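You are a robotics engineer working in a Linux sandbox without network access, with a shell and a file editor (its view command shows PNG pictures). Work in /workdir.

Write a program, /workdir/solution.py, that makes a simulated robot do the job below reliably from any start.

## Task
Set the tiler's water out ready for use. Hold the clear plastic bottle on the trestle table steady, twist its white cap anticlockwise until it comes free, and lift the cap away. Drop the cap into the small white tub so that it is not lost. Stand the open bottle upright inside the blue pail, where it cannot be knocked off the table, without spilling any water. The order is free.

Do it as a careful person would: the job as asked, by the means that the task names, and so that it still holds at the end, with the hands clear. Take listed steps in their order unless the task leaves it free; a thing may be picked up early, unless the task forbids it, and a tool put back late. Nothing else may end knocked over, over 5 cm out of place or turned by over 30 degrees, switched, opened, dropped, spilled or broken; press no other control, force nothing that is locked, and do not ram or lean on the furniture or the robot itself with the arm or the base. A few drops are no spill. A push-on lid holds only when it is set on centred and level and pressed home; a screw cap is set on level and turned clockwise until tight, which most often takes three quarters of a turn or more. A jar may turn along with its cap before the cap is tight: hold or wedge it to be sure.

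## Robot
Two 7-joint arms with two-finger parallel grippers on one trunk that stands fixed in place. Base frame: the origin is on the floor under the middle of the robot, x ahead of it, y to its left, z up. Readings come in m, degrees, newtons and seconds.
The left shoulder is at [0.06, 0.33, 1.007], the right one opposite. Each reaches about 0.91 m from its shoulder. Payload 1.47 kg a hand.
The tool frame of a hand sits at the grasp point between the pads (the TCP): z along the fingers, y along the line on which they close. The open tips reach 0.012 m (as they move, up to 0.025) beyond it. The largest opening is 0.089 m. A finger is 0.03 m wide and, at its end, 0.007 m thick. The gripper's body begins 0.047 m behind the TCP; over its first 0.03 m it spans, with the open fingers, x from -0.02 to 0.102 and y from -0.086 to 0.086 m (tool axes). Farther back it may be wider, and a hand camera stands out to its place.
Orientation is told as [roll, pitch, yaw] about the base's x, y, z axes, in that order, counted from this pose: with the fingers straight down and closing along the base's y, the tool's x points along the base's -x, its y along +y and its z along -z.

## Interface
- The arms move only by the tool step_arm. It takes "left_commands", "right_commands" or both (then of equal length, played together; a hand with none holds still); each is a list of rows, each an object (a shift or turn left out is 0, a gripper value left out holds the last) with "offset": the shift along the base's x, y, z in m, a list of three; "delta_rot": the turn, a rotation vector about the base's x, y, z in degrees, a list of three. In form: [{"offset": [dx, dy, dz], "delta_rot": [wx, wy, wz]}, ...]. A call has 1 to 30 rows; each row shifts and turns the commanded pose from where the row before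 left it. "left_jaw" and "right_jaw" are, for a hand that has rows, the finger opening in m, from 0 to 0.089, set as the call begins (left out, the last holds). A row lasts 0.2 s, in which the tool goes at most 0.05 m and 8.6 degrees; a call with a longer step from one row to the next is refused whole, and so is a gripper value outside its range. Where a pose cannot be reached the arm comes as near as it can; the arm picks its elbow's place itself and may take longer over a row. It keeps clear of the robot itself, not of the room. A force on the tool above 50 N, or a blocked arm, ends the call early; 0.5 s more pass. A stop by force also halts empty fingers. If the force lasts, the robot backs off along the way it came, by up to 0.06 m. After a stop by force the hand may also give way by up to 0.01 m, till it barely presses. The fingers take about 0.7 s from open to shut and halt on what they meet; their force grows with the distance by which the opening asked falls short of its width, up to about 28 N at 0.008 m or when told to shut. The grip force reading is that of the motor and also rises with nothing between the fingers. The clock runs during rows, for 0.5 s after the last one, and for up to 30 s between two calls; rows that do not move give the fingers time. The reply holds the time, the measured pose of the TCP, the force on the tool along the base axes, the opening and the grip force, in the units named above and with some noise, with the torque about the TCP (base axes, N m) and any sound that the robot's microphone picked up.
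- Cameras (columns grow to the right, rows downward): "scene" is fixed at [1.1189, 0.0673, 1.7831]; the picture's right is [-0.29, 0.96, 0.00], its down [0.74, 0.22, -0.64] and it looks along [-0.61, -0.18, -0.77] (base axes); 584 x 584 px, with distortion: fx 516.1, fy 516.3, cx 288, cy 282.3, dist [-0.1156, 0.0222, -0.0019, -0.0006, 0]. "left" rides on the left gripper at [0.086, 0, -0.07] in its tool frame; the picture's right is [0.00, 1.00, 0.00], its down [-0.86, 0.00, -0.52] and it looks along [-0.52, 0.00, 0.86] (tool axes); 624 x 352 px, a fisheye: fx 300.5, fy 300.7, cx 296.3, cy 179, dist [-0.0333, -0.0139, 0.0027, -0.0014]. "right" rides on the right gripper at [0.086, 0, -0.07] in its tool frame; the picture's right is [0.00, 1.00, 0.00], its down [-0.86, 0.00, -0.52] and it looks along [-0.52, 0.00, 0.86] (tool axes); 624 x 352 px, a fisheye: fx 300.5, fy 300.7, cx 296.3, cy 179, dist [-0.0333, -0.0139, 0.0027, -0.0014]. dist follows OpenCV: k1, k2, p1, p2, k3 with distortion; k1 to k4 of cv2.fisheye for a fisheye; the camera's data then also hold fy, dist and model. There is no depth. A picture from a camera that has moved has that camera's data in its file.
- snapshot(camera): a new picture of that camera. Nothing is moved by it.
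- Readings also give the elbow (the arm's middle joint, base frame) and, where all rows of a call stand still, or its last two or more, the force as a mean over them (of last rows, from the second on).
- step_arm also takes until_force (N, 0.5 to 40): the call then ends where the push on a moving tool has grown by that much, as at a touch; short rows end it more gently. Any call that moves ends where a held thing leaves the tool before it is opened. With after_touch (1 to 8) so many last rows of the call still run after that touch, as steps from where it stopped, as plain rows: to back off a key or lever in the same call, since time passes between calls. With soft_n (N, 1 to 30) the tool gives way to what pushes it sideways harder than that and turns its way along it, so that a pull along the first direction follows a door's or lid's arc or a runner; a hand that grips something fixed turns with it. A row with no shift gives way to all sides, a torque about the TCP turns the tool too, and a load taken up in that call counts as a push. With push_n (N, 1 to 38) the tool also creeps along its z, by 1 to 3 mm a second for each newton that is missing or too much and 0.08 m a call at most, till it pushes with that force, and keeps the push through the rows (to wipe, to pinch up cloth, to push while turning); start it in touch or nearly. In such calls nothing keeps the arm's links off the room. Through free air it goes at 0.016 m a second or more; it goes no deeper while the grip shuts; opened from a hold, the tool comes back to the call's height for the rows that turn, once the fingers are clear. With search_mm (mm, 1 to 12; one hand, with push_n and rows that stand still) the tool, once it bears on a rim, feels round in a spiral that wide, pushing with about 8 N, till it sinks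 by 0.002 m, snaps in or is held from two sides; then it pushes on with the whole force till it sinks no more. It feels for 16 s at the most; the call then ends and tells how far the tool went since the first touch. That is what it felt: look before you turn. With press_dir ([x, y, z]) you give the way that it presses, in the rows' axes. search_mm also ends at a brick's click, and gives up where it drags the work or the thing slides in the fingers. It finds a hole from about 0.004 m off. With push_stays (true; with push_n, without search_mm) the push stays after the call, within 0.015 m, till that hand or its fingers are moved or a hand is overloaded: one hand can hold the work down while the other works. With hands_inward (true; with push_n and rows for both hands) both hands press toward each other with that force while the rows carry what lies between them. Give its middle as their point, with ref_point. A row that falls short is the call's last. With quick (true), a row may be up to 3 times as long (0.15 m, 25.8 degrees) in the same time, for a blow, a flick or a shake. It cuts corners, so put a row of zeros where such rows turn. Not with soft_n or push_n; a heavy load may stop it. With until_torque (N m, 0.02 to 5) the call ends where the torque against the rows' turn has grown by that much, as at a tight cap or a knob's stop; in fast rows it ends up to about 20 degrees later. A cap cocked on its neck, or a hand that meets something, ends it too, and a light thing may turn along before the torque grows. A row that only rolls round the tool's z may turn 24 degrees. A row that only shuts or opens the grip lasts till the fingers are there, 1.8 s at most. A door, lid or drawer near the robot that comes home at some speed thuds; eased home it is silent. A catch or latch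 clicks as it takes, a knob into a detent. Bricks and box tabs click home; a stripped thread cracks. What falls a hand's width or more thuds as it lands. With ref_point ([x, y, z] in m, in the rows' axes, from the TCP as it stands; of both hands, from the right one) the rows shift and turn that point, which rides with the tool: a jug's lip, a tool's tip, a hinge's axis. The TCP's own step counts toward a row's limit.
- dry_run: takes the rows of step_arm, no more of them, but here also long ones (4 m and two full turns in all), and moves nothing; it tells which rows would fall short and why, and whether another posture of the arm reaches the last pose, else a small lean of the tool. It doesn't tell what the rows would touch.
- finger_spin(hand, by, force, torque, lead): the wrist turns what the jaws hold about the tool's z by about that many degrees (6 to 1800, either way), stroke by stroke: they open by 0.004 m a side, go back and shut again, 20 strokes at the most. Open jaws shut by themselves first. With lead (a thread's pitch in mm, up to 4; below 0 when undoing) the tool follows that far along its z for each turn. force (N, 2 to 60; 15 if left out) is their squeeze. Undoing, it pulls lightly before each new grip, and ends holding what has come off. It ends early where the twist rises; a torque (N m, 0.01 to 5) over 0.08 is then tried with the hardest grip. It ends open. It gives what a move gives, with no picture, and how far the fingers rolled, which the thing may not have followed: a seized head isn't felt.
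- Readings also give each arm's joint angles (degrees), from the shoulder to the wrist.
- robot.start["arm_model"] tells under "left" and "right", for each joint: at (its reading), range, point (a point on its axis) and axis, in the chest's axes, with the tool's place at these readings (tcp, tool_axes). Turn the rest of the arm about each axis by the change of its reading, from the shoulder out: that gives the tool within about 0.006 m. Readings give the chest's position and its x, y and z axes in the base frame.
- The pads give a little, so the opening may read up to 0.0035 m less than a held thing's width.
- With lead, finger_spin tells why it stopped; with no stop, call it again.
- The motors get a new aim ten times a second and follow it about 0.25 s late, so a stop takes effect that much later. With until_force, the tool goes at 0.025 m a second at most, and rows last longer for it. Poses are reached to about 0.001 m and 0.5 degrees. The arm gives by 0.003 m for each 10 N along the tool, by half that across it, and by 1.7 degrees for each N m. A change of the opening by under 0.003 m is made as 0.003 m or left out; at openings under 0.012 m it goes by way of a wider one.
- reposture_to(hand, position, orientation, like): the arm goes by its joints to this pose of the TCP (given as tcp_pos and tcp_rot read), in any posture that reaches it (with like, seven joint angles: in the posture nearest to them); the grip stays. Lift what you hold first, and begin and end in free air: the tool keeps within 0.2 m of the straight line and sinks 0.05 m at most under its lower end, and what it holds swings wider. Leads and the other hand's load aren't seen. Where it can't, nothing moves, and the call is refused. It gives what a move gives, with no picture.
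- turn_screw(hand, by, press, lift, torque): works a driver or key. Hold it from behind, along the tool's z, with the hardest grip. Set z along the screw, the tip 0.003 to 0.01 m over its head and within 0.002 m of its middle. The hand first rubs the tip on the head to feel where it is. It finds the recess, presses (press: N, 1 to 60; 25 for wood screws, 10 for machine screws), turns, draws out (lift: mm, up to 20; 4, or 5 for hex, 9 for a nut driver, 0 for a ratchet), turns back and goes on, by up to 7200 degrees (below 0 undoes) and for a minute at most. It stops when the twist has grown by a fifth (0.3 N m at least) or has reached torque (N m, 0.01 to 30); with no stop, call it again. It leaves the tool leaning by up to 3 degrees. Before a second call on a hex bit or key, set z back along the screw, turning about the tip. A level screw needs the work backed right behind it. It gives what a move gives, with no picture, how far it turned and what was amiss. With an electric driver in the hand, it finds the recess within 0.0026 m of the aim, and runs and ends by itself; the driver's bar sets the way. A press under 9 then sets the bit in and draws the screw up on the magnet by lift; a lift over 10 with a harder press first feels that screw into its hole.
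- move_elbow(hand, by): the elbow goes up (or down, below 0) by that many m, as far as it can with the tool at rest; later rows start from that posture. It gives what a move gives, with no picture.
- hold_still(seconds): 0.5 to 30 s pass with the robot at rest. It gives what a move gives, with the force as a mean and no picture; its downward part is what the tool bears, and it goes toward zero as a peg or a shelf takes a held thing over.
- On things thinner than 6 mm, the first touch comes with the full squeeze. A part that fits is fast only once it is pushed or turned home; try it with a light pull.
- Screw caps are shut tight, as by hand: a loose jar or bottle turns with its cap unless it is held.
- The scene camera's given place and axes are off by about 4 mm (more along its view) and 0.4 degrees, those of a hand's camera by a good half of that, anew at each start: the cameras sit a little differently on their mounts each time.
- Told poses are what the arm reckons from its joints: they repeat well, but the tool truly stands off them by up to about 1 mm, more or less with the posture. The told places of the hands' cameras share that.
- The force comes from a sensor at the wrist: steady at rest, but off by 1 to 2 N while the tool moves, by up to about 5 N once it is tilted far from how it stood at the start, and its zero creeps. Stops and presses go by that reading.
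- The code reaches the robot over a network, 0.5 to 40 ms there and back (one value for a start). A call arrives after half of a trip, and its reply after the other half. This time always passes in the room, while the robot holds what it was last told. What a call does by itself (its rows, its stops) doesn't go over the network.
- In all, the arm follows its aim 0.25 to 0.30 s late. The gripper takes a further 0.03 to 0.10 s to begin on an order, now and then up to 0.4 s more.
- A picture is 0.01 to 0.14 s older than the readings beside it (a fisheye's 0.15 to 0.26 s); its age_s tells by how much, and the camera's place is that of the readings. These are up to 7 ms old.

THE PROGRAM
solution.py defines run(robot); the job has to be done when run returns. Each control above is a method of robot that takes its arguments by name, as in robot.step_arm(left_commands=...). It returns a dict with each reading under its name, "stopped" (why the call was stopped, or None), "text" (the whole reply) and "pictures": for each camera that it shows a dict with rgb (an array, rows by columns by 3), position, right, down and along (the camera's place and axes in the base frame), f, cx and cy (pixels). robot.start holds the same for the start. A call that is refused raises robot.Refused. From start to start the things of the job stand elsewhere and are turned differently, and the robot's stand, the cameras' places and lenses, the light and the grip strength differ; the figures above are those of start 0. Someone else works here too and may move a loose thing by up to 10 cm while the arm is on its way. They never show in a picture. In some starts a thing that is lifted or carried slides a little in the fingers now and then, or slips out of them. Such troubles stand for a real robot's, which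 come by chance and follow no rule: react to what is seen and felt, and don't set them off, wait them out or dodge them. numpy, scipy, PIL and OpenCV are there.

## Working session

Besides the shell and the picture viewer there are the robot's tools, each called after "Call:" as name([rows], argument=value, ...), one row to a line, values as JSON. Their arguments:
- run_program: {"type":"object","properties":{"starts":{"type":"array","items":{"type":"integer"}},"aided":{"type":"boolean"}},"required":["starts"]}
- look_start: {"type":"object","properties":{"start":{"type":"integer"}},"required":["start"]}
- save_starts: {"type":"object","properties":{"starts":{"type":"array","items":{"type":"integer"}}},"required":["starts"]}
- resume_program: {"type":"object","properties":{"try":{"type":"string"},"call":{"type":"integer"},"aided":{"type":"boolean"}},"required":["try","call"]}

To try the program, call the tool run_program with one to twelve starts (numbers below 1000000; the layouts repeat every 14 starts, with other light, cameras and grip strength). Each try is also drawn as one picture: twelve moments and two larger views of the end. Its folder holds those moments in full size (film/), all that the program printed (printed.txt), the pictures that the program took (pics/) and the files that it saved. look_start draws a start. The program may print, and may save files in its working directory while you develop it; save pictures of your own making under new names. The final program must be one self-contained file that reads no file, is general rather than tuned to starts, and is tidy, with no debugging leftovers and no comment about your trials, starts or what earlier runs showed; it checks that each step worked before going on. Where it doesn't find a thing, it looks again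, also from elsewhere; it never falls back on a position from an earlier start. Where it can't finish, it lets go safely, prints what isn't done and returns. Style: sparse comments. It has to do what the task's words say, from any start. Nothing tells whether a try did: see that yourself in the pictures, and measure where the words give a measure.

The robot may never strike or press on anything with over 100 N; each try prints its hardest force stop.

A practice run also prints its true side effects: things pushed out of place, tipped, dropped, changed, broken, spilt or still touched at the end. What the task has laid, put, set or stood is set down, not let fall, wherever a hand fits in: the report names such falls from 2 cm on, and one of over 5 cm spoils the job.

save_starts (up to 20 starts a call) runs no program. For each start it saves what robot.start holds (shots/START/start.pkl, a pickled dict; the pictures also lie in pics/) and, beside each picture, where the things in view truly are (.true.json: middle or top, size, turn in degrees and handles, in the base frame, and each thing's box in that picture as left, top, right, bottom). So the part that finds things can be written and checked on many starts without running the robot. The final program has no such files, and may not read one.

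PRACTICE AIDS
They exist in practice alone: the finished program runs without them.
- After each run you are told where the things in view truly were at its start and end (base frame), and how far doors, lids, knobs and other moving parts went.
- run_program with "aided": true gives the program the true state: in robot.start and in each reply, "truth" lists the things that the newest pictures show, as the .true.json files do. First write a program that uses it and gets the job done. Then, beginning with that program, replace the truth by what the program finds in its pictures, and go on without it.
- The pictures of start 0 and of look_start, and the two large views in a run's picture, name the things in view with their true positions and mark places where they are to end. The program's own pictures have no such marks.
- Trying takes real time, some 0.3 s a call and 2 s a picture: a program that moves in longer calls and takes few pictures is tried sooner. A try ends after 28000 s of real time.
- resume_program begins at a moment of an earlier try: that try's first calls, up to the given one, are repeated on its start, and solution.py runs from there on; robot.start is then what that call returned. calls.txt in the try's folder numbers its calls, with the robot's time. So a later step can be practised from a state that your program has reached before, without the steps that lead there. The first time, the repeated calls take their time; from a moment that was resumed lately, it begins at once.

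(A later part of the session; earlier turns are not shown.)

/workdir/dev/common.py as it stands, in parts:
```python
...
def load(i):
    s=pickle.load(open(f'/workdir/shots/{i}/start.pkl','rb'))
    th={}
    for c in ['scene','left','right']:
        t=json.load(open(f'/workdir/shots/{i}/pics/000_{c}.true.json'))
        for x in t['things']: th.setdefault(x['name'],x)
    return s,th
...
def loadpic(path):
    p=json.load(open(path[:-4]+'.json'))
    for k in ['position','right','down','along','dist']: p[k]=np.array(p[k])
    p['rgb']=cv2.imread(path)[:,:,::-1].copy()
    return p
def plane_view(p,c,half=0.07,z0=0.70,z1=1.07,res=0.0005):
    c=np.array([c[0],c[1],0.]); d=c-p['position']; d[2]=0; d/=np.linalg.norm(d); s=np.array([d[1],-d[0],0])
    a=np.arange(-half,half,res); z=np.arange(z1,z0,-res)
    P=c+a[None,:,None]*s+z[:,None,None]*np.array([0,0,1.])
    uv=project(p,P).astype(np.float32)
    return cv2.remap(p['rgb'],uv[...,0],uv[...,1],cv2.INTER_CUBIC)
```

View /workdir/pics/b.png

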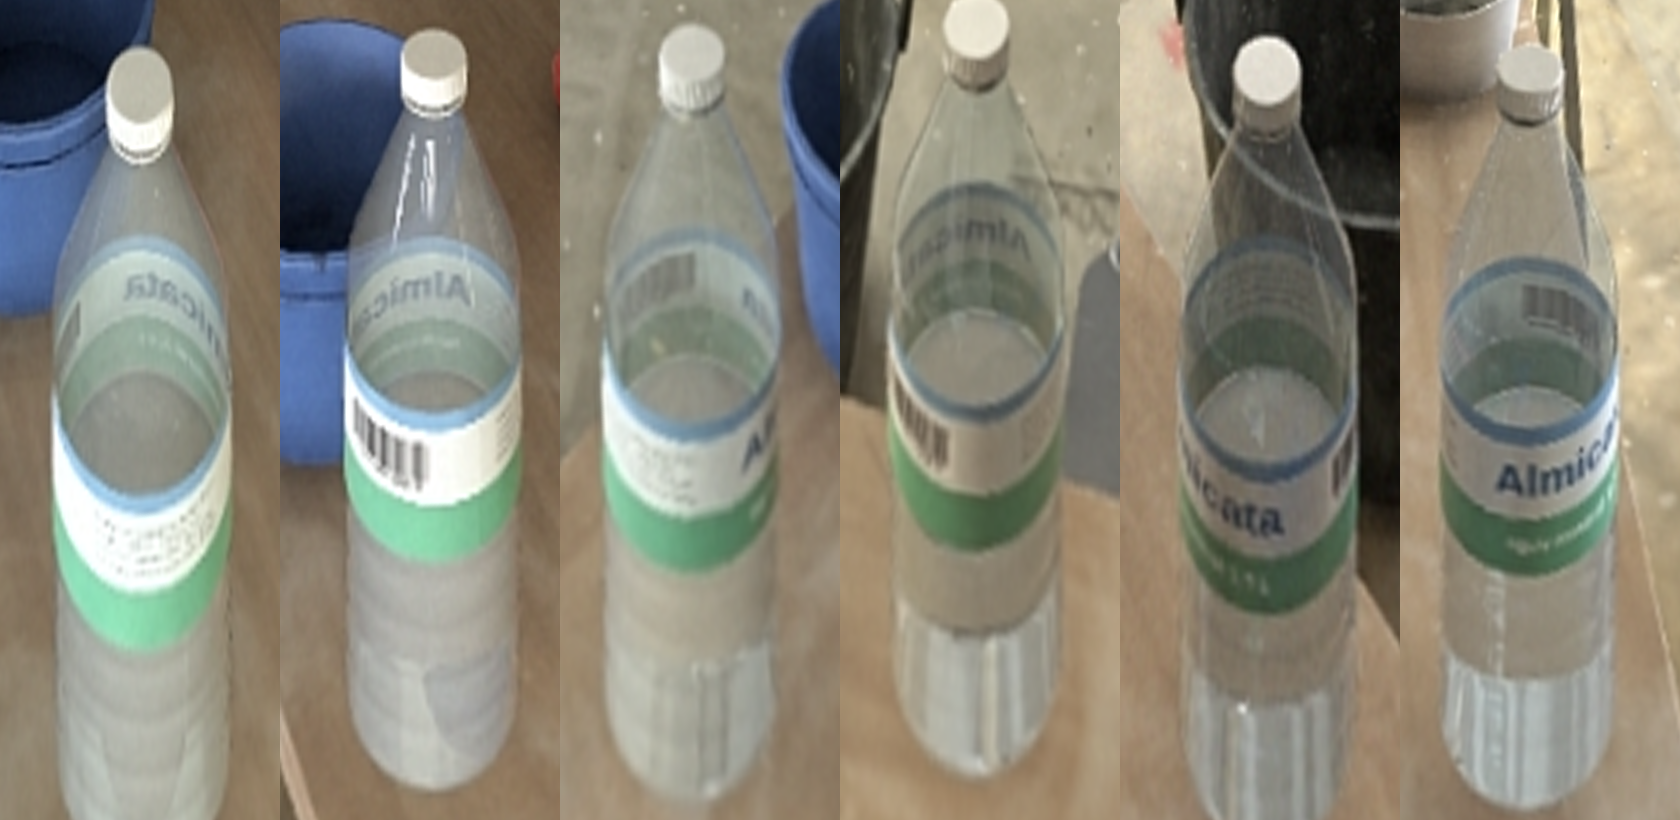

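```bash
cd /workdir; cat > dev/kin.py <<'E'
import numpy as np
from scipy.spatial.transform import Rotation as Rot
from scipy.optimize import least_squares
def fk(m,q,chest=np.array([0,0,1.007])):
    R=np.eye(3); t=np.zeros(3); pts=[]
    for a,p,q0,qi in zip(m['axis'],m['point'],m['at'],q):
        a=np.array(a);a=a/np.linalg.norm(a);p=np.array(p)
        pts.append(R@p+t+chest)
        Ri=Rot.from_rotvec(a*np.radians(qi-q0)).as_matrix()
        t=R@(p-Ri@p)+t; R=R@Ri
    return R@np.array(m['tcp'])+t+chest, R@np.array(m['tool_axes']).T, pts
def ik(m,P,R,q0,w=0.0005):
    lo,hi=np.array(m['range']).T
    def f(q):
        p,r,_=fk(m,q)
        return np.r_[(p-P)*10,Rot.from_matrix(r@R.T).as_rotvec(),w*np.radians(q-q0)]
    s=least_squares(f,np.clip(q0,lo+1,hi-1),bounds=(lo,hi))
    return s.x,np.linalg.norm(s.fun[:6])
def side(yaw,dip):
    y,d=np.radians([yaw,dip])
    z=np.array([np.cos(y)*np.cos(d),np.sin(y)*np.cos(d),-np.sin(d)])
    x=np.array([np.cos(y)*np.sin(d),np.sin(y)*np.sin(d),np.cos(d)])
    return np.c_[x,np.cross(z,x),z]
E
cd dev; python3 -c "
from common import *; from kin import *
np.set_printoptions(precision=3,suppress=True,linewidth=200)
s,th=load(0); m=s['arm_model']['left']
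for P,yaw in [((0.605,-0.02,0.92),-33),((0.50,0.05,0.92),-33),((0.6,0.25,0.92),-10),((0.6,0.25,1.08),-10),((0.664,-0.19,0.92),-40),((0.57,0.12,0.92),-22),((0.47,0.15,0.92),-22)]:
  for dip in [0,15,30]:
    q,e=ik(m,np.array(P),side(yaw,dip),np.array([35,10,0,60,0,0,0.]))
    print(P,dip,q,round(e,4),fk(m,q)[2][3],fk(m,q)[2][5])
for i in range(20):
    s,th=load(i); print(s['left_joint angles'],s['right_joint angles'])
"
```

```text
(0.605, -0.02, 0.92) 0 [ 33.083  48.266  -0.71  119.68   -0.399 -77.953   0.608] 0.0 [0.273 0.192 1.163] [0.399 0.115 0.844]
(0.605, -0.02, 0.92) 15 [ 33.062  35.682  -0.725 126.966  -0.732 -57.658   0.658] 0.0 [0.239 0.214 1.214] [0.389 0.121 0.911]
(0.605, -0.02, 0.92) 30 [ 32.764  25.418  -0.447 127.947  -1.18  -33.376   0.825] 0.0 [0.206 0.237 1.249] [0.395 0.118 0.978]
(0.5, 0.05, 0.92) 0 [  9.183  44.498  23.919 144.877  -6.029 -95.    -17.136] 0.0 [0.293 0.271 1.182] [0.281 0.166 0.847]
(0.5, 0.05, 0.92) 15 [ 32.953  25.223  -1.116 152.478  -1.199 -72.713   0.537] 0.0 [0.205 0.237 1.25 ] [0.284 0.191 0.911]
(0.5, 0.05, 0.92) 30 [ 33.028   9.996  -1.295 154.302  -1.707 -44.312   0.786] 0.0 [0.147 0.275 1.286] [0.29  0.188 0.978]
(0.6, 0.25, 0.92) 0 [ 15.97   42.558  -9.454 140.135  -1.018 -92.423   6.333] 0.0 [0.29  0.273 1.188] [0.358 0.301 0.845]
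(0.6, 0.25, 0.92) 15 [ 16.865  27.362 -10.857 147.736  -4.238 -69.998   5.53 ] 0.0 [0.236 0.287 1.244] [0.347 0.302 0.911]
(0.6, 0.25, 0.92) 30 [ 17.425  13.265 -11.857 149.304  -7.278 -42.642   5.643] 0.0 [0.175 0.305 1.28 ] [0.354 0.301 0.978]
(0.6, 0.25, 1.08) 0 [ 19.58    8.566 -13.511 148.676  -4.106 -67.2     3.588] 0.0 [0.153 0.31  1.289] [0.358 0.298 1.004]
(0.6, 0.25, 1.08) 15 [ 21.594  -5.453 -14.616 149.592  -3.951 -39.306   0.959] 0.0 [0.086 0.334 1.303] [0.346 0.296 1.071]
(0.6, 0.25, 1.08) 30 [ 18.392 -13.249  -9.756 144.1     0.803 -11.025  -3.277] 0.0 [0.047 0.344 1.304] [0.351 0.29  1.138]
(0.664, -0.19, 0.92) 0 [ 40.558  65.915   1.044  78.747   1.208 -54.687  -1.657] 0.0 [0.279 0.141 1.079] [ 0.474 -0.033  0.844]
(0.664, -0.19, 0.92) 15 [ 40.992  54.403   0.421  88.04    2.113 -37.471  -1.694] 0.0 [0.263 0.153 1.135] [ 0.465 -0.026  0.911]
(0.664, -0.19, 0.92) 30 [ 42.108  47.076  -1.456  88.531   1.625 -15.594  -0.089] 0.0 [0.247 0.163 1.168] [ 0.471 -0.028  0.978]
(0.57, 0.12, 0.92) 0 [ 26.893  42.385  -4.549 139.186   1.527 -91.406   3.099] 0.0 [0.272 0.227 1.188] [0.343 0.216 0.844]
(0.57, 0.12, 0.92) 15 [ 27.417  27.403  -5.154 146.772   0.21  -69.065   2.426] 0.0 [0.223 0.251 1.243] [0.332 0.22  0.911]
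(0.57, 0.12, 0.92) 30 [ 27.826  13.692  -5.614 148.329  -0.512 -41.965   1.709] 0.0 [0.169 0.278 1.279] [0.338 0.217 0.978]
(0.47, 0.15, 0.92) 0 [ 87.875  73.456 -58.911 160.422  21.902 -95.     64.162] 0.0 [0.116 0.043 1.064] [0.267 0.306 0.887]
(0.47, 0.15, 0.92) 15 [ 30.262  21.631  -4.627 165.743   3.41  -82.193   2.206] 0.0 [0.197 0.255 1.26 ] [0.232 0.249 0.911]
(0.47, 0.15, 0.92) 30 [ 30.649   0.614  -4.409 168.505   4.824 -49.154  -1.003] 0.0 [0.11  0.305 1.299] [0.236 0.243 0.978]
[72.8, -26.9, -29.0, 101.3, -13.0, 102.3, -136.4] [62.5, -14.9, -23.9, 80.1, -6.4, 113.3, -143.1]
[71.1, -27.2, -27.8, 99.2, -12.8, 104.8, -137.4] [38.0, -5.0, 8.3, 69.4, 0.8, 115.5, -133.2]
[53.8, -20.3, -17.8, 87.3, -6.6, 112.0, -145.4] [41.9, -9.1, 3.1, 74.6, 0.5, 114.5, -134.8]
[63.2, -15.2, -23.5, 86.2, -6.4, 107.7, -141.5] [69.0, -21.2, -27.1, 91.0, -10.0, 107.7, -139.6]
[64.1, -17.1, -24.1, 88.3, -7.3, 107.3, -141.2] [68.7, -20.5, -27.0, 88.7, -9.8, 109.6, -140.1]
[69.4, -19.3, -28.0, 81.8, -9.9, 115.1, -141.4] [68.2, -19.7, -26.7, 89.1, -9.2, 108.4, -140.1]
[56.5, -19.3, -18.3, 97.4, -6.0, 100.9, -142.0] [65.8, -24.0, -25.0, 101.7, -10.0, 100.1, -138.9]
[34.7, -6.5, 4.3, 88.7, 0.5, 97.8, -140.9] [68.4, -37.2, -25.1, 105.7, -15.7, 108.1, -137.0]
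[54.4, -11.6, -16.4, 83.5, -3.8, 107.6, -143.1] [68.2, -22.7, -26.4, 93.9, -10.4, 106.4, -139.4]
[33.0, -8.8, 1.8, 81.5, 0.3, 107.5, -145.1] [73.9, -29.8, -27.6, 87.8, -15.2, 118.1, -137.8]
[55.1, -17.5, -16.6, 100.3, -5.0, 96.5, -141.4] [62.4, -15.2, -23.3, 83.4, -6.4, 110.6, -142.4]
[39.9, -13.4, 3.7, 82.5, 0.9, 110.9, -136.2] [77.4, -21.4, -32.3, 80.7, -12.6, 117.0, -138.8]
[78.4, -33.6, -30.8, 101.7, -17.2, 107.2, -133.3] [52.9, -14.9, -14.6, 96.2, -3.7, 98.2, -141.7]
[36.5, -5.5, 1.3, 80.2, 0.1, 105.3, -142.2] [68.8, -34.2, -25.1, 99.3, -14.9, 111.5, -137.9]
[69.0, -21.1, -27.0, 86.8, -10.6, 112.1, -140.8] [65.8, -25.6, -24.9, 102.3, -10.7, 101.1, -138.9]
[69.8, -39.5, -26.0, 110.1, -16.9, 105.7, -135.5] [35.2, -5.9, 3.8, 86.5, 0.4, 99.4, -140.9]
[58.2, -36.0, -20.6, 110.4, -12.3, 103.5, -141.6] [58.8, -16.4, -19.8, 92.9, -5.6, 102.4, -141.3]
[69.0, -28.0, -26.4, 98.7, -12.6, 106.4, -138.3] [65.8, -24.5, -24.9, 100.6, -10.2, 101.7, -139.1]
[47.7, -16.4, -12.8, 86.4, -4.0, 109.4, -146.1] [53.6, -11.9, -16.4, 82.3, -3.5, 109.1, -143.6]
[49.1, -25.0, -14.6, 97.6, -6.4, 106.5, -146.2] [69.4, -22.6, -27.1, 93.5, -10.6, 106.5, -139.0]
```

```bash
cd /workdir; cat > dev/lib.py <<'E'
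import numpy as np, cv2
from scipy.spatial.transform import Rotation as Rot
R0=np.diag([-1.,1,-1])
def to_R(rpy): return Rot.from_euler('xyz',rpy,degrees=True).as_matrix()@R0
def to_rpy(R): return Rot.from_matrix(R@R0).as_euler('xyz',degrees=True).tolist()
def side(yaw,dip):
    y,d=np.radians([yaw,dip])
    z=np.array([np.cos(y)*np.cos(d),np.sin(y)*np.cos(d),-np.sin(d)])
    x=np.array([np.cos(y)*np.sin(d),np.sin(y)*np.sin(d),np.cos(d)])
    return np.c_[x,np.cross(z,x),z]
def down(yaw): return to_R([0,0,yaw])
class B:
    def __init__(s,robot):
        s.r=robot; s.last=robot.start; s.truth={}; s.note(robot.start,'start')
    def note(s,r,tag=''):
        s.last=r
        for t in r.get('truth',[]) or []: s.truth[t['name']]=t
        o=f"[{tag}] t={r.get('time')} stop={r.get('stopped')}"
        for h in ['left','right']:
            if h+'_tcp_pos' in r: o+=f"\n    {h[0]} {r[h+'_tcp_pos']} {r[h+'_tcp_rot']} F{r[h+'_contact_force']} T{r[h+'_torque']} w{r[h+'_width']} g{r[h+'_grip_force']} q{r[h+'_joint angles']}"
        print(o); return r
    def pos(s,h): return np.array(s.last[h+'_tcp_pos'])
    def rot(s,h): return to_R(s.last[h+'_tcp_rot'])
    def move(s,h,P=None,R=None,step=0.03,turn=6,jaw=None,tag='move',**kw):
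        d=np.zeros(3) if P is None else np.array(P)-s.pos(h)
        w=np.zeros(3) if R is None else Rot.from_matrix(R@s.rot(h).T).as_rotvec(degrees=True)
        n=max(1,int(np.ceil(max(np.linalg.norm(d)/step,np.linalg.norm(w)/turn))))
        rows=[{'offset':(d/n).tolist(),'delta_rot':(w/n).tolist()}]*n
        if jaw is not None: kw[h+'_jaw']=jaw
        while rows:
            r=s.note(s.r.step_arm(**{h+'_commands':rows[:30]},**kw),tag); rows=rows[30:]
            if r['stopped']: break
        return r
    def grip(s,h,w,n=5):
        return s.note(s.r.step_arm(**{h+'_commands':[{'offset':[0,0,0]}]*n,h+'_jaw':w}),f'grip {w}')
E
cat > dev/e1.py <<'E'
def run(robot):
    b=B(robot)
    print(robot.start['truth'])
    c=np.array(b.truth['lid']['centre'])
    yaw=np.degrees(np.arctan2(c[1]-0.33,c[0]-0.06)); u=np.array([np.cos(np.radians(yaw)),np.sin(np.radians(yaw)),0])
    P=c-0.14*u; P[2]=1.08
    r=b.note(robot.reposture_to(hand='left',position=P.tolist(),orientation=to_rpy(side(yaw,15)),like=[-yaw,0,0,150,0,-40,0]),'rep')
    print(r['text'])
    r=robot.snapshot(camera='left'); print(r.keys(), r['text'])
    for z,dist,dip in [(1.0,0.12,0),(1.0,0.06,0),(0.93,0.10,0),(0.88,0.10,0)]:
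        P=c-dist*u; P[2]=z
        r=b.move('left',P,side(yaw,dip+5)); print(r['pictures'].keys())
        robot.snapshot(camera='left')
    print(r['text'])
    b.move('right',c+[0,0,0.12],down(30))
    robot.snapshot(camera='right')
    b.move('right',c+[0,0,0.04],down(30))
    robot.snapshot(camera='right')
    robot.snapshot(camera='scene')
E
cat dev/lib.py dev/e1.py > solution.py
```

```text
(no output)
```

Call:
run_program(starts=[0], aided=true)

```text
start 0: the program ran to its end; ended at 13 s after 15 calls; force stops 0; side effects: none; picture: runs/002_start0/film.png
truly, at the start (base frame, m): water bottle middle [0.605, -0.02, 0.881], turned -153.0 degrees; lid middle [0.605, -0.02, 1.035], turned -153.0 degrees; batch tub middle [0.609, -0.457, 0.763], turned 143.0 degrees; mixing pail middle [0.599, 0.252, 0.79], turned -90.0 degrees
truly, at the end (base frame, m): water bottle middle [0.605, -0.02, 0.881], turned -153.0 degrees; lid middle [0.605, -0.02, 1.035], turned -153.0 degrees; batch tub middle [0.609, -0.457, 0.763], turned 143.0 degrees; mixing pail middle [0.599, 0.252, 0.79], turned -90.0 degrees; breaker lever middle [0.953, 0.046, 0.81], turned to -0.0 degrees (shut 0.0, open 9.0)
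truly, parts that move: breaker lever turns from 0 (shut) to 9 (open) degrees: -0 at the start, -0 to -0 on the way, -0 at the end
0.0, -0.1] F[-0.2, 0.0, 0.3] T[-0.01, -0.04, 0.0] w0.0888 g0.1 q[62.5, -14.9, -23.9, 80.2, -6.4, 113.3, -143.1]
dict_keys([])
[move] t=5.8 stop=None
    l [0.5548, 0.0121, 0.9993] [1.9, 85.2, 149.2] F[0.0, 0.0, 0.0] T[0.0, 0.01, 0.01] w0.0888 g0.0 q[32.7, 24.3, 0.0, 140.0, -0.1, -69.5, 0.2]
    r [0.3594, -0.1567, 1.2623] [0.1, 0.0, -0.1] F[-0.1, 0.0, 0.1] T[0.0, -0.02, 0.01] w0.0888 g0.1 q[62.5, -14.9, -23.9, 80.2, -6.4, 113.3, -143.1]
dict_keys([])
[move] t=7.0 stop=None
    l [0.5203, 0.0352, 0.9301] [1.9, 85.1, 149.2] F[0.2, 0.2, 0.1] T[0.01, 0.02, -0.02] w0.0888 g0.1 q[32.4, 35.1, 0.2, 144.0, -0.2, -84.2, 0.0]
    r [0.3593, -0.1567, 1.2623] [0.1, 0.0, -0.1] F[-0.1, 0.0, 0.3] T[0.0, -0.01, 0.01] w0.0888 g0.0 q[62.5, -14.9, -23.9, 80.2, -6.4, 113.3, -143.1]
dict_keys([])
[move] t=8.0 stop=None
    l [0.5213, 0.0336, 0.8798] [-0.2, 84.9, 147.0] F[0.3, -0.1, -0.2] T[0.01, 0.0, 0.02] w0.0888 g0.1 q[32.3, 45.8, 0.4, 138.9, -0.1, -89.7, -0.3]
    r [0.3594, -0.1567, 1.2623] [0.1, 0.0, -0.1] F[0.0, 0.0, 0.4] T[0.0, -0.01, 0.02] w0.0888 g0.0 q[62.5, -14.9, -23.9, 80.2, -6.4, 113.3, -143.1]
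dict_keys([])
time: 8.0
left_tcp_pos: [0.5213, 0.0336, 0.8798]
left_tcp_rot: [-0.2, 84.9, 147.0]
left_contact_force: [0.3, -0.1, -0.2]
left_torque: [0.01, 0.0, 0.02]
left_width: 0.0888
left_grip_force: 0.1
left_joint angles: [32.3, 45.8, 0.4, 138.9, -0.1, -89.7, -0.3]
left_elbow: [0.2681, 0.198, 1.174]
right_tcp_pos: [0.3594, -0.1567, 1.2623]
right_tcp_rot: [0.1, 0.0, -0.1]
right_contact_force: [0.0, 0.0, 0.4]
right_torque: [0.0, -0.01, 0.02]
right_width: 0.0888
right_grip_force: 0.0
right_joint angles: [62.5, -14.9, -23.9, 80.2, -6.4, 113.3, -143.1]
right_elbow: [0.066, -0.365, 1.3029]
left joints allow a turn about the tool's z of: [280.0, -280.0]
chest position: [-0.0, -0.0001, 1.007]
chest axes: [[1.0, 0.0, 0.0], [0.0, 1.0, 0.0], [0.0, 0.0, 1.0]]
[move] t=10.7 stop=None
    l [0.5211, 0.0335, 0.8798] [-1.8, 84.9, 145.5] F[0.0, 0.0, 0.1] T[0.0, 0.01, 0.01] w0.0888 g0.0 q[32.4, 45.8, 0.4, 139.0, 0.0, -89.6, -0.4]
    r [0.561, -0.0448, 1.173] [0.1, -0.1, 24.8] F[-0.2, -0.2, 0.4] T[0.04, -0.02, 0.01] w0.0888 g0.0 q[30.4, 38.0, -2.5, 27.2, 1.8, 114.7, -175.6]
[move] t=12.8 stop=None
    l [0.521, 0.0334, 0.8796] [-1.8, 84.9, 145.5] F[0.0, -0.1, 0.1] T[0.01, 0.02, 0.02] w0.0888 g0.1 q[32.4, 45.8, 0.4, 139.0, 0.0, -89.6, -0.4]
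    r [0.6049, -0.0198, 1.0757] [-0.2, -0.2, 29.9] F[-0.1, 0.2, 0.1] T[-0.04, -0.02, 0.01] w0.0888 g0.0 q[19.9, 37.9, 20.4, 47.2, -12.7, 96.4, -175.1]
```

```bash
cd /workdir; ls runs/002_start0 runs/002_start0/pics; cat runs/002_start0/calls.txt; head -c 3500 runs/002_start0/printed.txt; python3 -c "
import cv2,glob,numpy as np
fs=sorted(glob.glob('runs/002_start0/pics/*left.png')+glob.glob('runs/002_start0/pics/*right.png'));print(fs)
ims=[cv2.imread(f) for f in fs]
ims=ims[-8:]
while len(ims)%2: ims.append(ims[0]*0)
cv2.imwrite('pics/a.png',np.vstack([np.hstack(ims[i:i+2]) for i in range(0,len(ims),2)]))"
```

```text
runs/002_start0:
calls.txt
film
film.png
pics
printed.txt
solution.py

runs/002_start0/pics:
000_left.json
000_left.png
000_right.json
000_right.png
000_scene.json
000_scene.png
002_left.json
002_left.png
004_left.json
004_left.png
007_left.json
007_left.png
009_left.json
009_left.png
011_left.json
011_left.png
013_right.json
013_right.png
016_right.json
016_right.png
017_scene.json
017_scene.png
1 3.5 s reposture_to
2 3.5 s snapshot
3 4.7 s step_arm
4 4.7 s snapshot
5 5.8 s step_arm
6 5.8 s snapshot
7 7.0 s step_arm
8 7.0 s snapshot
9 8.0 s step_arm
10 8.0 s snapshot
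11 10.7 s step_arm
12 10.7 s snapshot
13 12.8 s step_arm
14 12.8 s snapshot
15 12.9 s snapshot
[start] t=0.0 stop=None
    l [0.355, 0.1651, 1.1891] [0.0, 0.0, 0.0] F[0.0, 0.0, 0.0] T[0.0, 0.0, 0.0] w0.0888 g0.1 q[72.8, -26.9, -29.0, 101.3, -13.0, 102.3, -136.4]
    r [0.3594, -0.1567, 1.2623] [0.1, 0.0, -0.1] F[0.0, 0.0, 0.0] T[0.0, 0.0, 0.0] w0.0888 g0.0 q[62.5, -14.9, -23.9, 80.1, -6.4, 113.3, -143.1]
[{'name': 'water bottle', 'centre': [0.605, -0.02, 0.881], 'size': [0.088, 0.088, 0.313], 'yaw': -153.0, 'tilt': 0, 'foot_top_z': [0.725, 1.038]}, {'name': 'lid', 'centre': [0.605, -0.02, 1.035], 'size': [0.033, 0.033, 0.013], 'yaw': -153.0, 'tilt': 0, 'foot_top_z': [1.028, 1.041]}, {'name': 'batch tub', 'centre': [0.609, -0.457, 0.763], 'size': [0.136, 0.133, 0.076], 'yaw': 143.0, 'tilt': 0, 'foot_top_z': [0.725, 0.801]}, {'name': 'mixing pail', 'centre': [0.599, 0.252, 0.79], 'size': [0.17, 0.17, 0.13], 'yaw': -90.0, 'tilt': 0, 'foot_top_z': [0.725, 0.855]}]
[rep] t=3.5 stop=None
    l [0.4869, 0.0551, 1.0794] [-0.1, 74.9, 147.2] F[-0.3, 0.4, -0.1] T[-0.04, -0.01, -0.02] w0.0888 g0.0 q[33.2, -12.5, -0.2, 157.0, 0.6, -39.5, -0.4]
    r [0.3594, -0.1566, 1.2622] [0.1, 0.0, -0.1] F[0.0, -0.1, -0.1] T[0.01, -0.01, 0.01] w0.0888 g0.0 q[62.5, -14.9, -23.9, 80.2, -6.4, 113.3, -143.1]
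time: 3.5
left_tcp_pos: [0.4869, 0.0551, 1.0794]
left_tcp_rot: [-0.1, 74.9, 147.2]
left_contact_force: [-0.3, 0.4, -0.1]
left_torque: [-0.04, -0.01, -0.02]
left_width: 0.0888
left_grip_force: 0.0
left_joint angles: [33.2, -12.5, -0.2, 157.0, 0.6, -39.5, -0.4]
left_elbow: [0.0499, 0.3368, 1.3039]
right_tcp_pos: [0.3594, -0.1566, 1.2622]
right_tcp_rot: [0.1, 0.0, -0.1]
right_contact_force: [0.0, -0.1, -0.1]
right_torque: [0.01, -0.01, 0.01]
right_width: 0.0888
right_grip_force: 0.0
right_joint angles: [62.5, -14.9, -23.9, 80.2, -6.4, 113.3, -143.1]
right_elbow: [0.066, -0.365, 1.3029]
chest position: [-0.0, -0.0001, 1.007]
chest axes: [[1.0, 0.0, 0.0], [0.0, 1.0, 0.0], [0.0, 0.0, 1.0]]
dict_keys(['stopped', 'text', 'taken', 'truth', 'pictures']) taken
[move] t=4.7 stop=None
    l [0.5044, 0.0454, 1.0013] [-1.8, 84.9, 145.4] F[-0.4, 0.7, 0.3] T[0.0, 0.03, -0.03] w0.0888 g0.0 q[32.9, 17.4, -0.4, 152.3, -0.2, -74.7, 0.0]
    r [0.3593, -0.1568, 1.2623] [0.1, 0.0, -0.1] F[-0.2, 0.0, 0.3] T[-0.01, -0.04, 0.0] w0.0888 g0.1 q[62.5, -14.9, -23.9, 80.2, -6.4, 113.3, -143.1]
dict_keys([])
[move] t=5.8 stop=None
    l [0.5548, 0.0121, 0.9993] [1.9, 85.2, 149.2] F[0.0, 0.0, 0.0] T[0.0, 0.01, 0.01] w0.0888 g0.0 q[32.7, 24.3, 0.0, 140.0, -0.1, -69.5, 0.2]
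    r [0.3594, -0.1567, 1.2623] [0.1, 0.0, -0.1] F[-0.1, 0.0, 0.1] T[0.0, -0.02, 0.01] w0.0888 g0.1 q[62.5, -14.9, -23.9, 80.2, -6.4, 113.3, -143.1]
dict_keys([])
[move] t=7.0 stop=None
    l [0.5203, 0.0352, 0.9301] [1.9, 85.1, 149.2] F[0.2, 0.2, 0.1] T[0.01, 0.02, -0.02] w0.0888 g0.1 q[32.4, 35.1, 0.2, 144.0, -0.2, -84.2, 0.0]
    r [0.3593, -0.1567, 1.2623] [0.1, 0.0, -0.1] F[-0.1, 0.0, 0.3] T[0.0, -0.01, 0.01] w0.0888 g0.0 q[62.5, -14.9, -23.9, 80.2, -6.4, 113.3, -143.1]
dict_keys([])
[move] t=8.0 stop=None
    l [0.5213, 0.0336, 0.8798] [-0.2, 84.9, 147.0] F[0.3, -0.1, -0.2] T[0.01, 0.0, 0.02] w0.0888 g0.1 q[32.3, 45.8, 0.4, 138.9, -0.1, -89.7, -0.3]
    r [0.3594, -0.1567, 1.2623] [0.1, 0.0, -0.1] F[0.0, 0.0, 0.4] T[0.0, -0.01, 0.02] w0.0888 g0.0 q[62.5, -14.9, -23.9, 80.2, -6.4, 113.3, -143.1]
dict_keys([])
time: 8.0
left_tcp_pos: [0.5213, 0.0336, 0.8798]
left_tcp_rot: [-0.2, 84.9, 147.0]
left_contact_force: [0.3, -0.1, -0.2]
left_torque: [0.01, 0.0, 0.02]
left_width: 0.0888
left_grip_force: 0.1
left_joint angles['runs/002_start0/pics/000_left.png', 'runs/002_start0/pics/000_right.png', 'runs/002_start0/pics/002_left.png', 'runs/002_start0/pics/004_left.png', 'runs/002_start0/pics/007_left.png', 'runs/002_start0/pics/009_left.png', 'runs/002_start0/pics/011_left.png', 'runs/002_start0/pics/013_right.png', 'runs/002_start0/pics/016_right.png']
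```

View /workdir/pics/a.png

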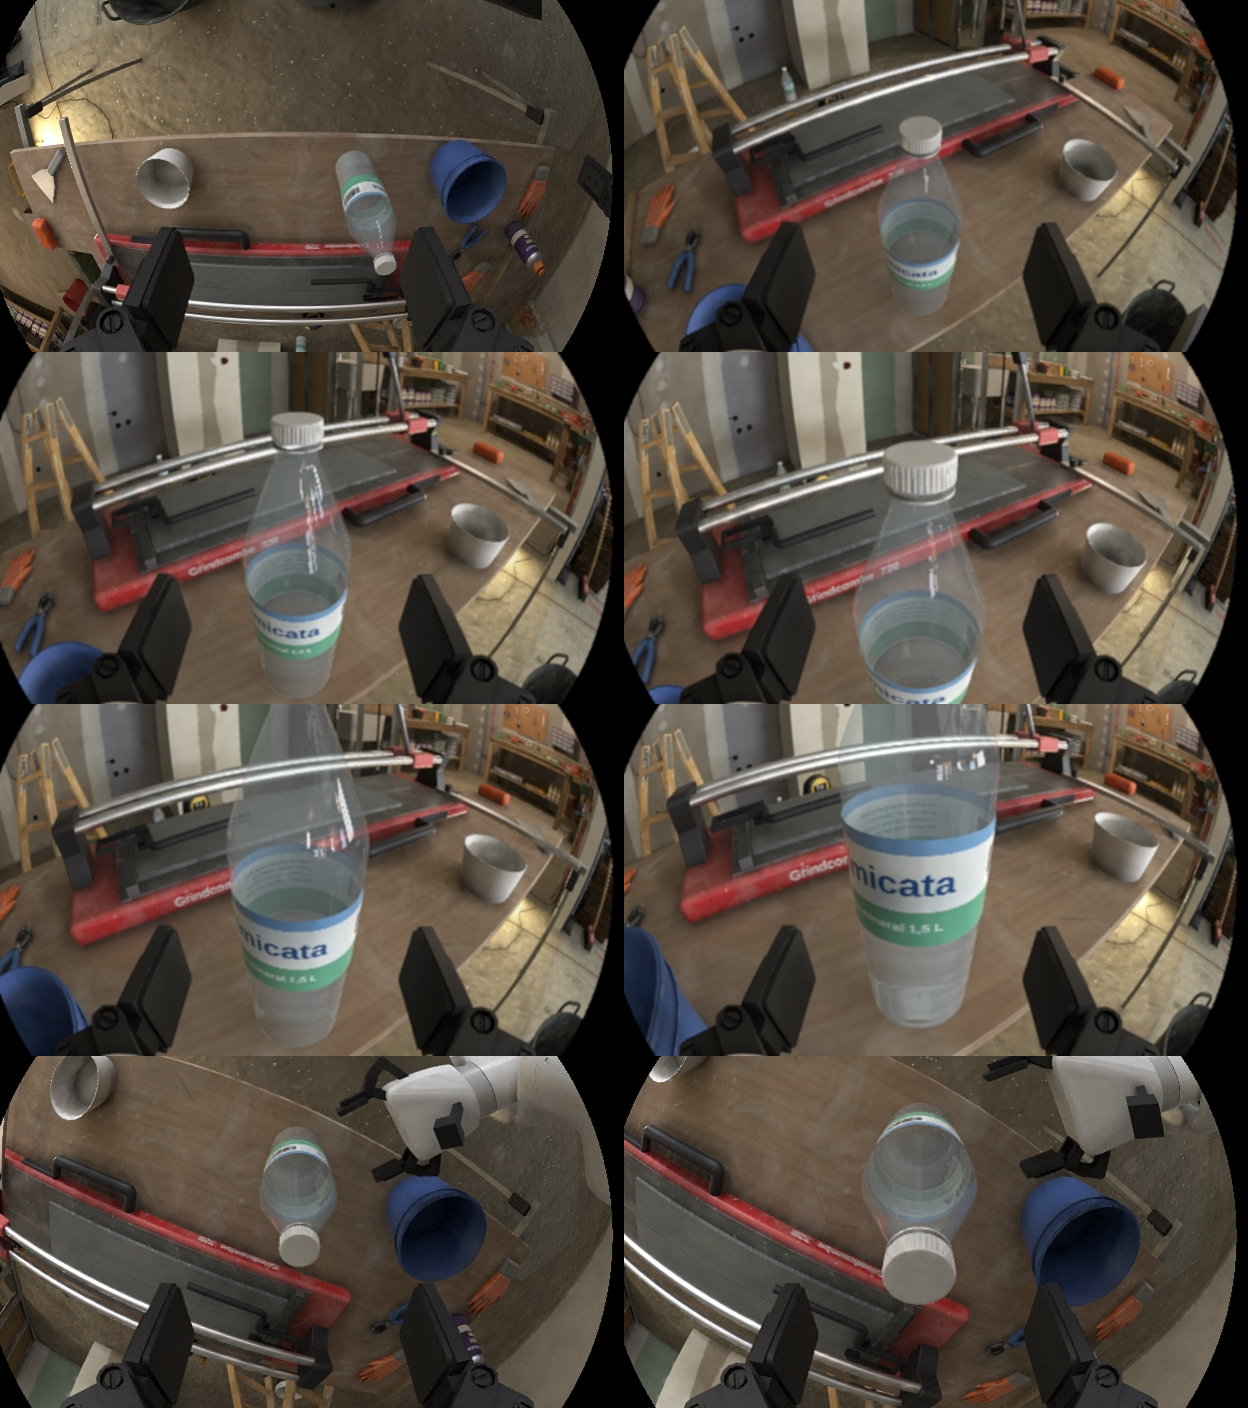

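```bash
cd /workdir/dev; python3 -c "
from common import *
o=[]
for n in ['004','007','009','011']:
    p=loadpic(f'../runs/002_start0/pics/{n}_left.png')
    im=plane_view(p,[0.605,-0.02],half=0.06,z0=0.80,z1=1.06,res=0.00025).copy()
    for z in np.arange(0.81,1.06,0.01):
        y=int(round((1.06-z)/0.00025)); cv2.line(im,(0,y),(20,y),(255,255,0),1); cv2.putText(im,f'{z:.2f}',(22,y+4),0,0.4,(255,255,0),1)
    for a in [-0.044,0,0.044]:
        x=int(round((a+0.06)/0.00025))
        im[::8,x]=(255,0,0)
    o.append(im)
cv2.imwrite('../pics/b.png',np.hstack(o)[:,:,::-1])
"
```

```text
(no output)
```

View /workdir/pics/b.png

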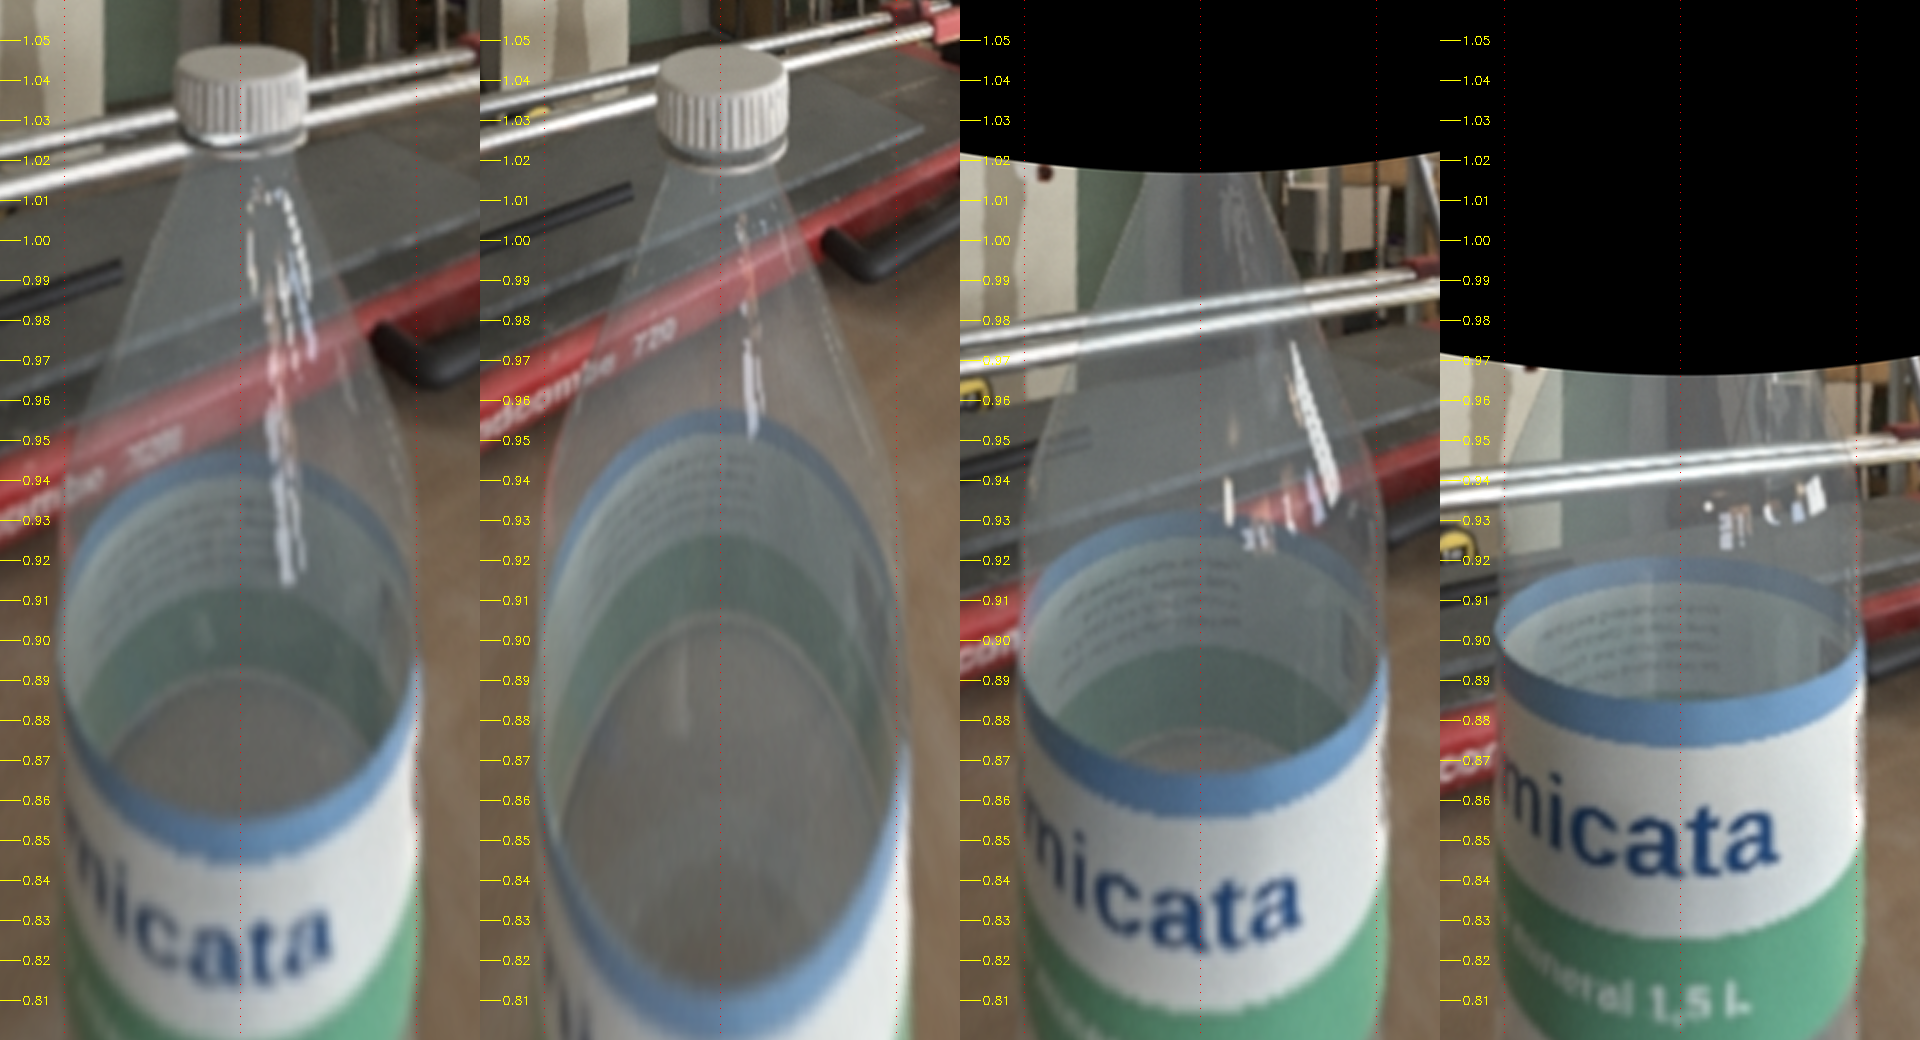

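```bash
cd /workdir; python3 - <<'E'
s=open('dev/lib.py').read()
s=s.replace("""        for h in ['left','right']:
            if h+'_tcp_pos' in r: o+=""","""        for h in s.show:
            if h+'_tcp_pos' in r: o+=""").replace("s.r=robot;","s.r=robot; s.show=['left','right'];")
s+='''    def tr(s,cam='scene'):
        r=s.r.snapshot(camera=cam)
        for t in r.get('truth',[]) or []:
            s.truth[t['name']]=t
            if t['name'] in('lid','water bottle'): print('    TRUE',t['name'],t['centre'],t['yaw'],t['tilt'])
        return r
'''
open('dev/lib.py','w').write(s)
E
cat > dev/e2.py <<'E'
def run(robot):
    b=B(robot); b.show=['left']
    c=np.array(b.truth['lid']['centre'])
    yaw=np.degrees(np.arctan2(c[1]-0.33,c[0]-0.06)); u=np.array([np.cos(np.radians(yaw)),np.sin(np.radians(yaw)),0])
    P=c-0.14*u; P[2]=1.08
    r=b.note(robot.reposture_to(hand='left',position=P.tolist(),orientation=to_rpy(side(yaw,15)),like=[-yaw,0,0,150,0,-40,0]),'rep')
    P=c-0.08*u; P[2]=1.0
    b.move('left',P,side(yaw,10))
    for z in [1.0,0.98,0.96,0.945]:
        P=c-0.002*u; P[2]=z
        b.move('left',P,side(yaw,10),step=0.015)
        b.grip('left',0.0,8); b.tr('left')
        b.grip('left',0.089,6)
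    for z in [0.935,0.925,0.915]:
        P=c-0.002*u; P[2]=z
        b.move('left',P,side(yaw,10),step=0.004)
    b.tr('left')
    b.grip('left',0.084,8); b.tr('left')
    b.grip('left',0.07,8); b.tr('left')
    b.move('left',b.pos('left')+[0,0,0.02],step=0.005); b.tr()
    b.note(robot.hold_still(seconds=2))
    b.move('left',b.pos('left')-[0,0,0.02],step=0.005); b.tr()
    b.grip('left',0.089,6)
    b.move('left',b.pos('left')-0.08*u,step=0.005); b.tr()
E
cat dev/lib.py dev/e2.py > solution.py
```

```text
(no output)
```

Call:
run_program(starts=[0], aided=true)

```text
start 0: the program ran to its end; ended at 47 s after 34 calls; force stops 0; side effects: none; picture: runs/003_start0/film.png
truly, at the start (base frame, m): water bottle middle [0.605, -0.02, 0.881], turned -153.0 degrees; lid middle [0.605, -0.02, 1.035], turned -153.0 degrees; batch tub middle [0.609, -0.457, 0.763], turned 143.0 degrees; mixing pail middle [0.599, 0.252, 0.79], turned -90.0 degrees
truly, at the end (base frame, m): water bottle middle [0.606, -0.021, 0.881], turned -153.0 degrees; lid middle [0.606, -0.021, 1.035], turned -153.0 degrees; batch tub middle [0.609, -0.457, 0.763], turned 143.0 degrees; mixing pail middle [0.599, 0.252, 0.79], turned -90.0 degrees; breaker lever middle [0.953, 0.046, 0.81], turned to -0.0 degrees (shut 0.0, open 9.0)
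truly, parts that move: breaker lever turns from 0 (shut) to 9 (open) degrees: -0 at the start, -0 to -0 on the way, -0 at the end
1.035] -153.0 1
[grip 0.089] t=27.2 stop=None
    l [0.6033, -0.0191, 0.9451] [-1.2, 80.3, 146.3] F[-0.1, 0.1, 0.2] T[0.01, 0.03, 0.01] w0.0888 g0.1 q[32.7, 35.5, 0.3, 127.0, 0.5, -62.9, -0.6]
[move] t=28.3 stop=None
    l [0.6033, -0.0189, 0.9347] [1.1, 80.1, 148.2] F[0.1, 0.1, 0.3] T[0.02, 0.04, 0.0] w0.0888 g0.0 q[32.1, 37.1, 0.5, 126.6, -0.5, -63.7, 0.1]
[move] t=29.4 stop=None
    l [0.6034, -0.0191, 0.9253] [-0.9, 79.7, 146.6] F[0.0, 0.3, 0.0] T[-0.01, 0.0, -0.01] w0.0888 g0.1 q[32.6, 38.4, 0.4, 126.1, 0.5, -64.2, -0.6]
[move] t=30.6 stop=None
    l [0.6037, -0.0187, 0.9154] [1.0, 80.0, 148.0] F[0.1, -0.2, 0.3] T[-0.01, 0.01, 0.0] w0.0888 g0.1 q[32.0, 40.4, 0.5, 125.3, -0.6, -65.7, 0.0]
    TRUE water bottle [0.605, -0.02, 0.881] -153.0 0
    TRUE lid [0.605, -0.02, 1.035] -153.0 0
[grip 0.084] t=32.9 stop=None
    l [0.6032, -0.0189, 0.915] [0.7, 80.0, 147.7] F[-1.0, 0.1, 0.3] T[0.02, 0.0, -0.01] w0.0852 g3.8 q[32.1, 40.4, 0.5, 125.3, -0.5, -65.8, -0.1]
    TRUE water bottle [0.605, -0.02, 0.882] -153.0 0
    TRUE lid [0.605, -0.02, 1.035] -153.0 0
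[grip 0.07] t=35.3 stop=None
    l [0.6025, -0.0184, 0.9157] [0.7, 80.3, 147.7] F[-1.4, 0.8, 2.8] T[0.0, 0.01, -0.01] w0.0775 g24.7 q[32.1, 40.5, 0.5, 125.5, -0.5, -66.2, -0.1]
    TRUE water bottle [0.606, -0.021, 0.882] -153.0 0
    TRUE lid [0.606, -0.021, 1.035] -153.0 0
[move] t=37.0 stop=None
    l [0.6034, -0.0186, 0.9344] [0.7, 80.1, 147.8] F[0.1, 0.2, -6.6] T[0.0, 0.01, -0.02] w0.0775 g24.3 q[32.0, 37.1, 0.6, 126.6, -0.5, -63.8, -0.1]
    TRUE water bottle [0.607, -0.021, 0.9] -153.0 0
    TRUE lid [0.608, -0.021, 1.054] -153.0 0
[] t=39.5 stop=None
    l [0.6034, -0.0187, 0.9346] [0.7, 80.1, 147.7] F[0.1, 0.2, -6.6] T[0.0, 0.01, -0.01] w0.0775 g24.5 q[32.0, 37.1, 0.6, 126.5, -0.5, -63.8, -0.1]
[move] t=41.0 stop=None
    l [0.604, -0.0189, 0.9159] [0.7, 80.2, 147.8] F[-0.3, 0.2, -4.6] T[0.03, 0.04, 0.03] w0.0775 g24.6 q[31.9, 40.5, 0.6, 125.2, -0.5, -65.9, -0.2]
    TRUE water bottle [0.607, -0.021, 0.882] -153.0 0
    TRUE lid [0.608, -0.021, 1.035] -153.0 0
[grip 0.089] t=43.0 stop=None
    l [0.6029, -0.0193, 0.9148] [0.7, 80.2, 147.7] F[0.0, 0.1, 0.2] T[0.02, 0.02, 0.02] w0.0888 g0.1 q[32.0, 40.7, 0.7, 125.2, -0.4, -66.1, -0.2]
[move] t=46.9 stop=None
    l [0.5352, 0.0232, 0.9151] [0.7, 80.2, 147.8] F[0.0, 0.0, 0.1] T[0.01, 0.01, 0.03] w0.0888 g0.0 q[31.8, 34.6, 1.0, 141.6, -0.3, -76.4, -0.4]
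    TRUE water bottle [0.606, -0.021, 0.881] -153.0 0
    TRUE lid [0.606, -0.021, 1.035] -153.0 0
```

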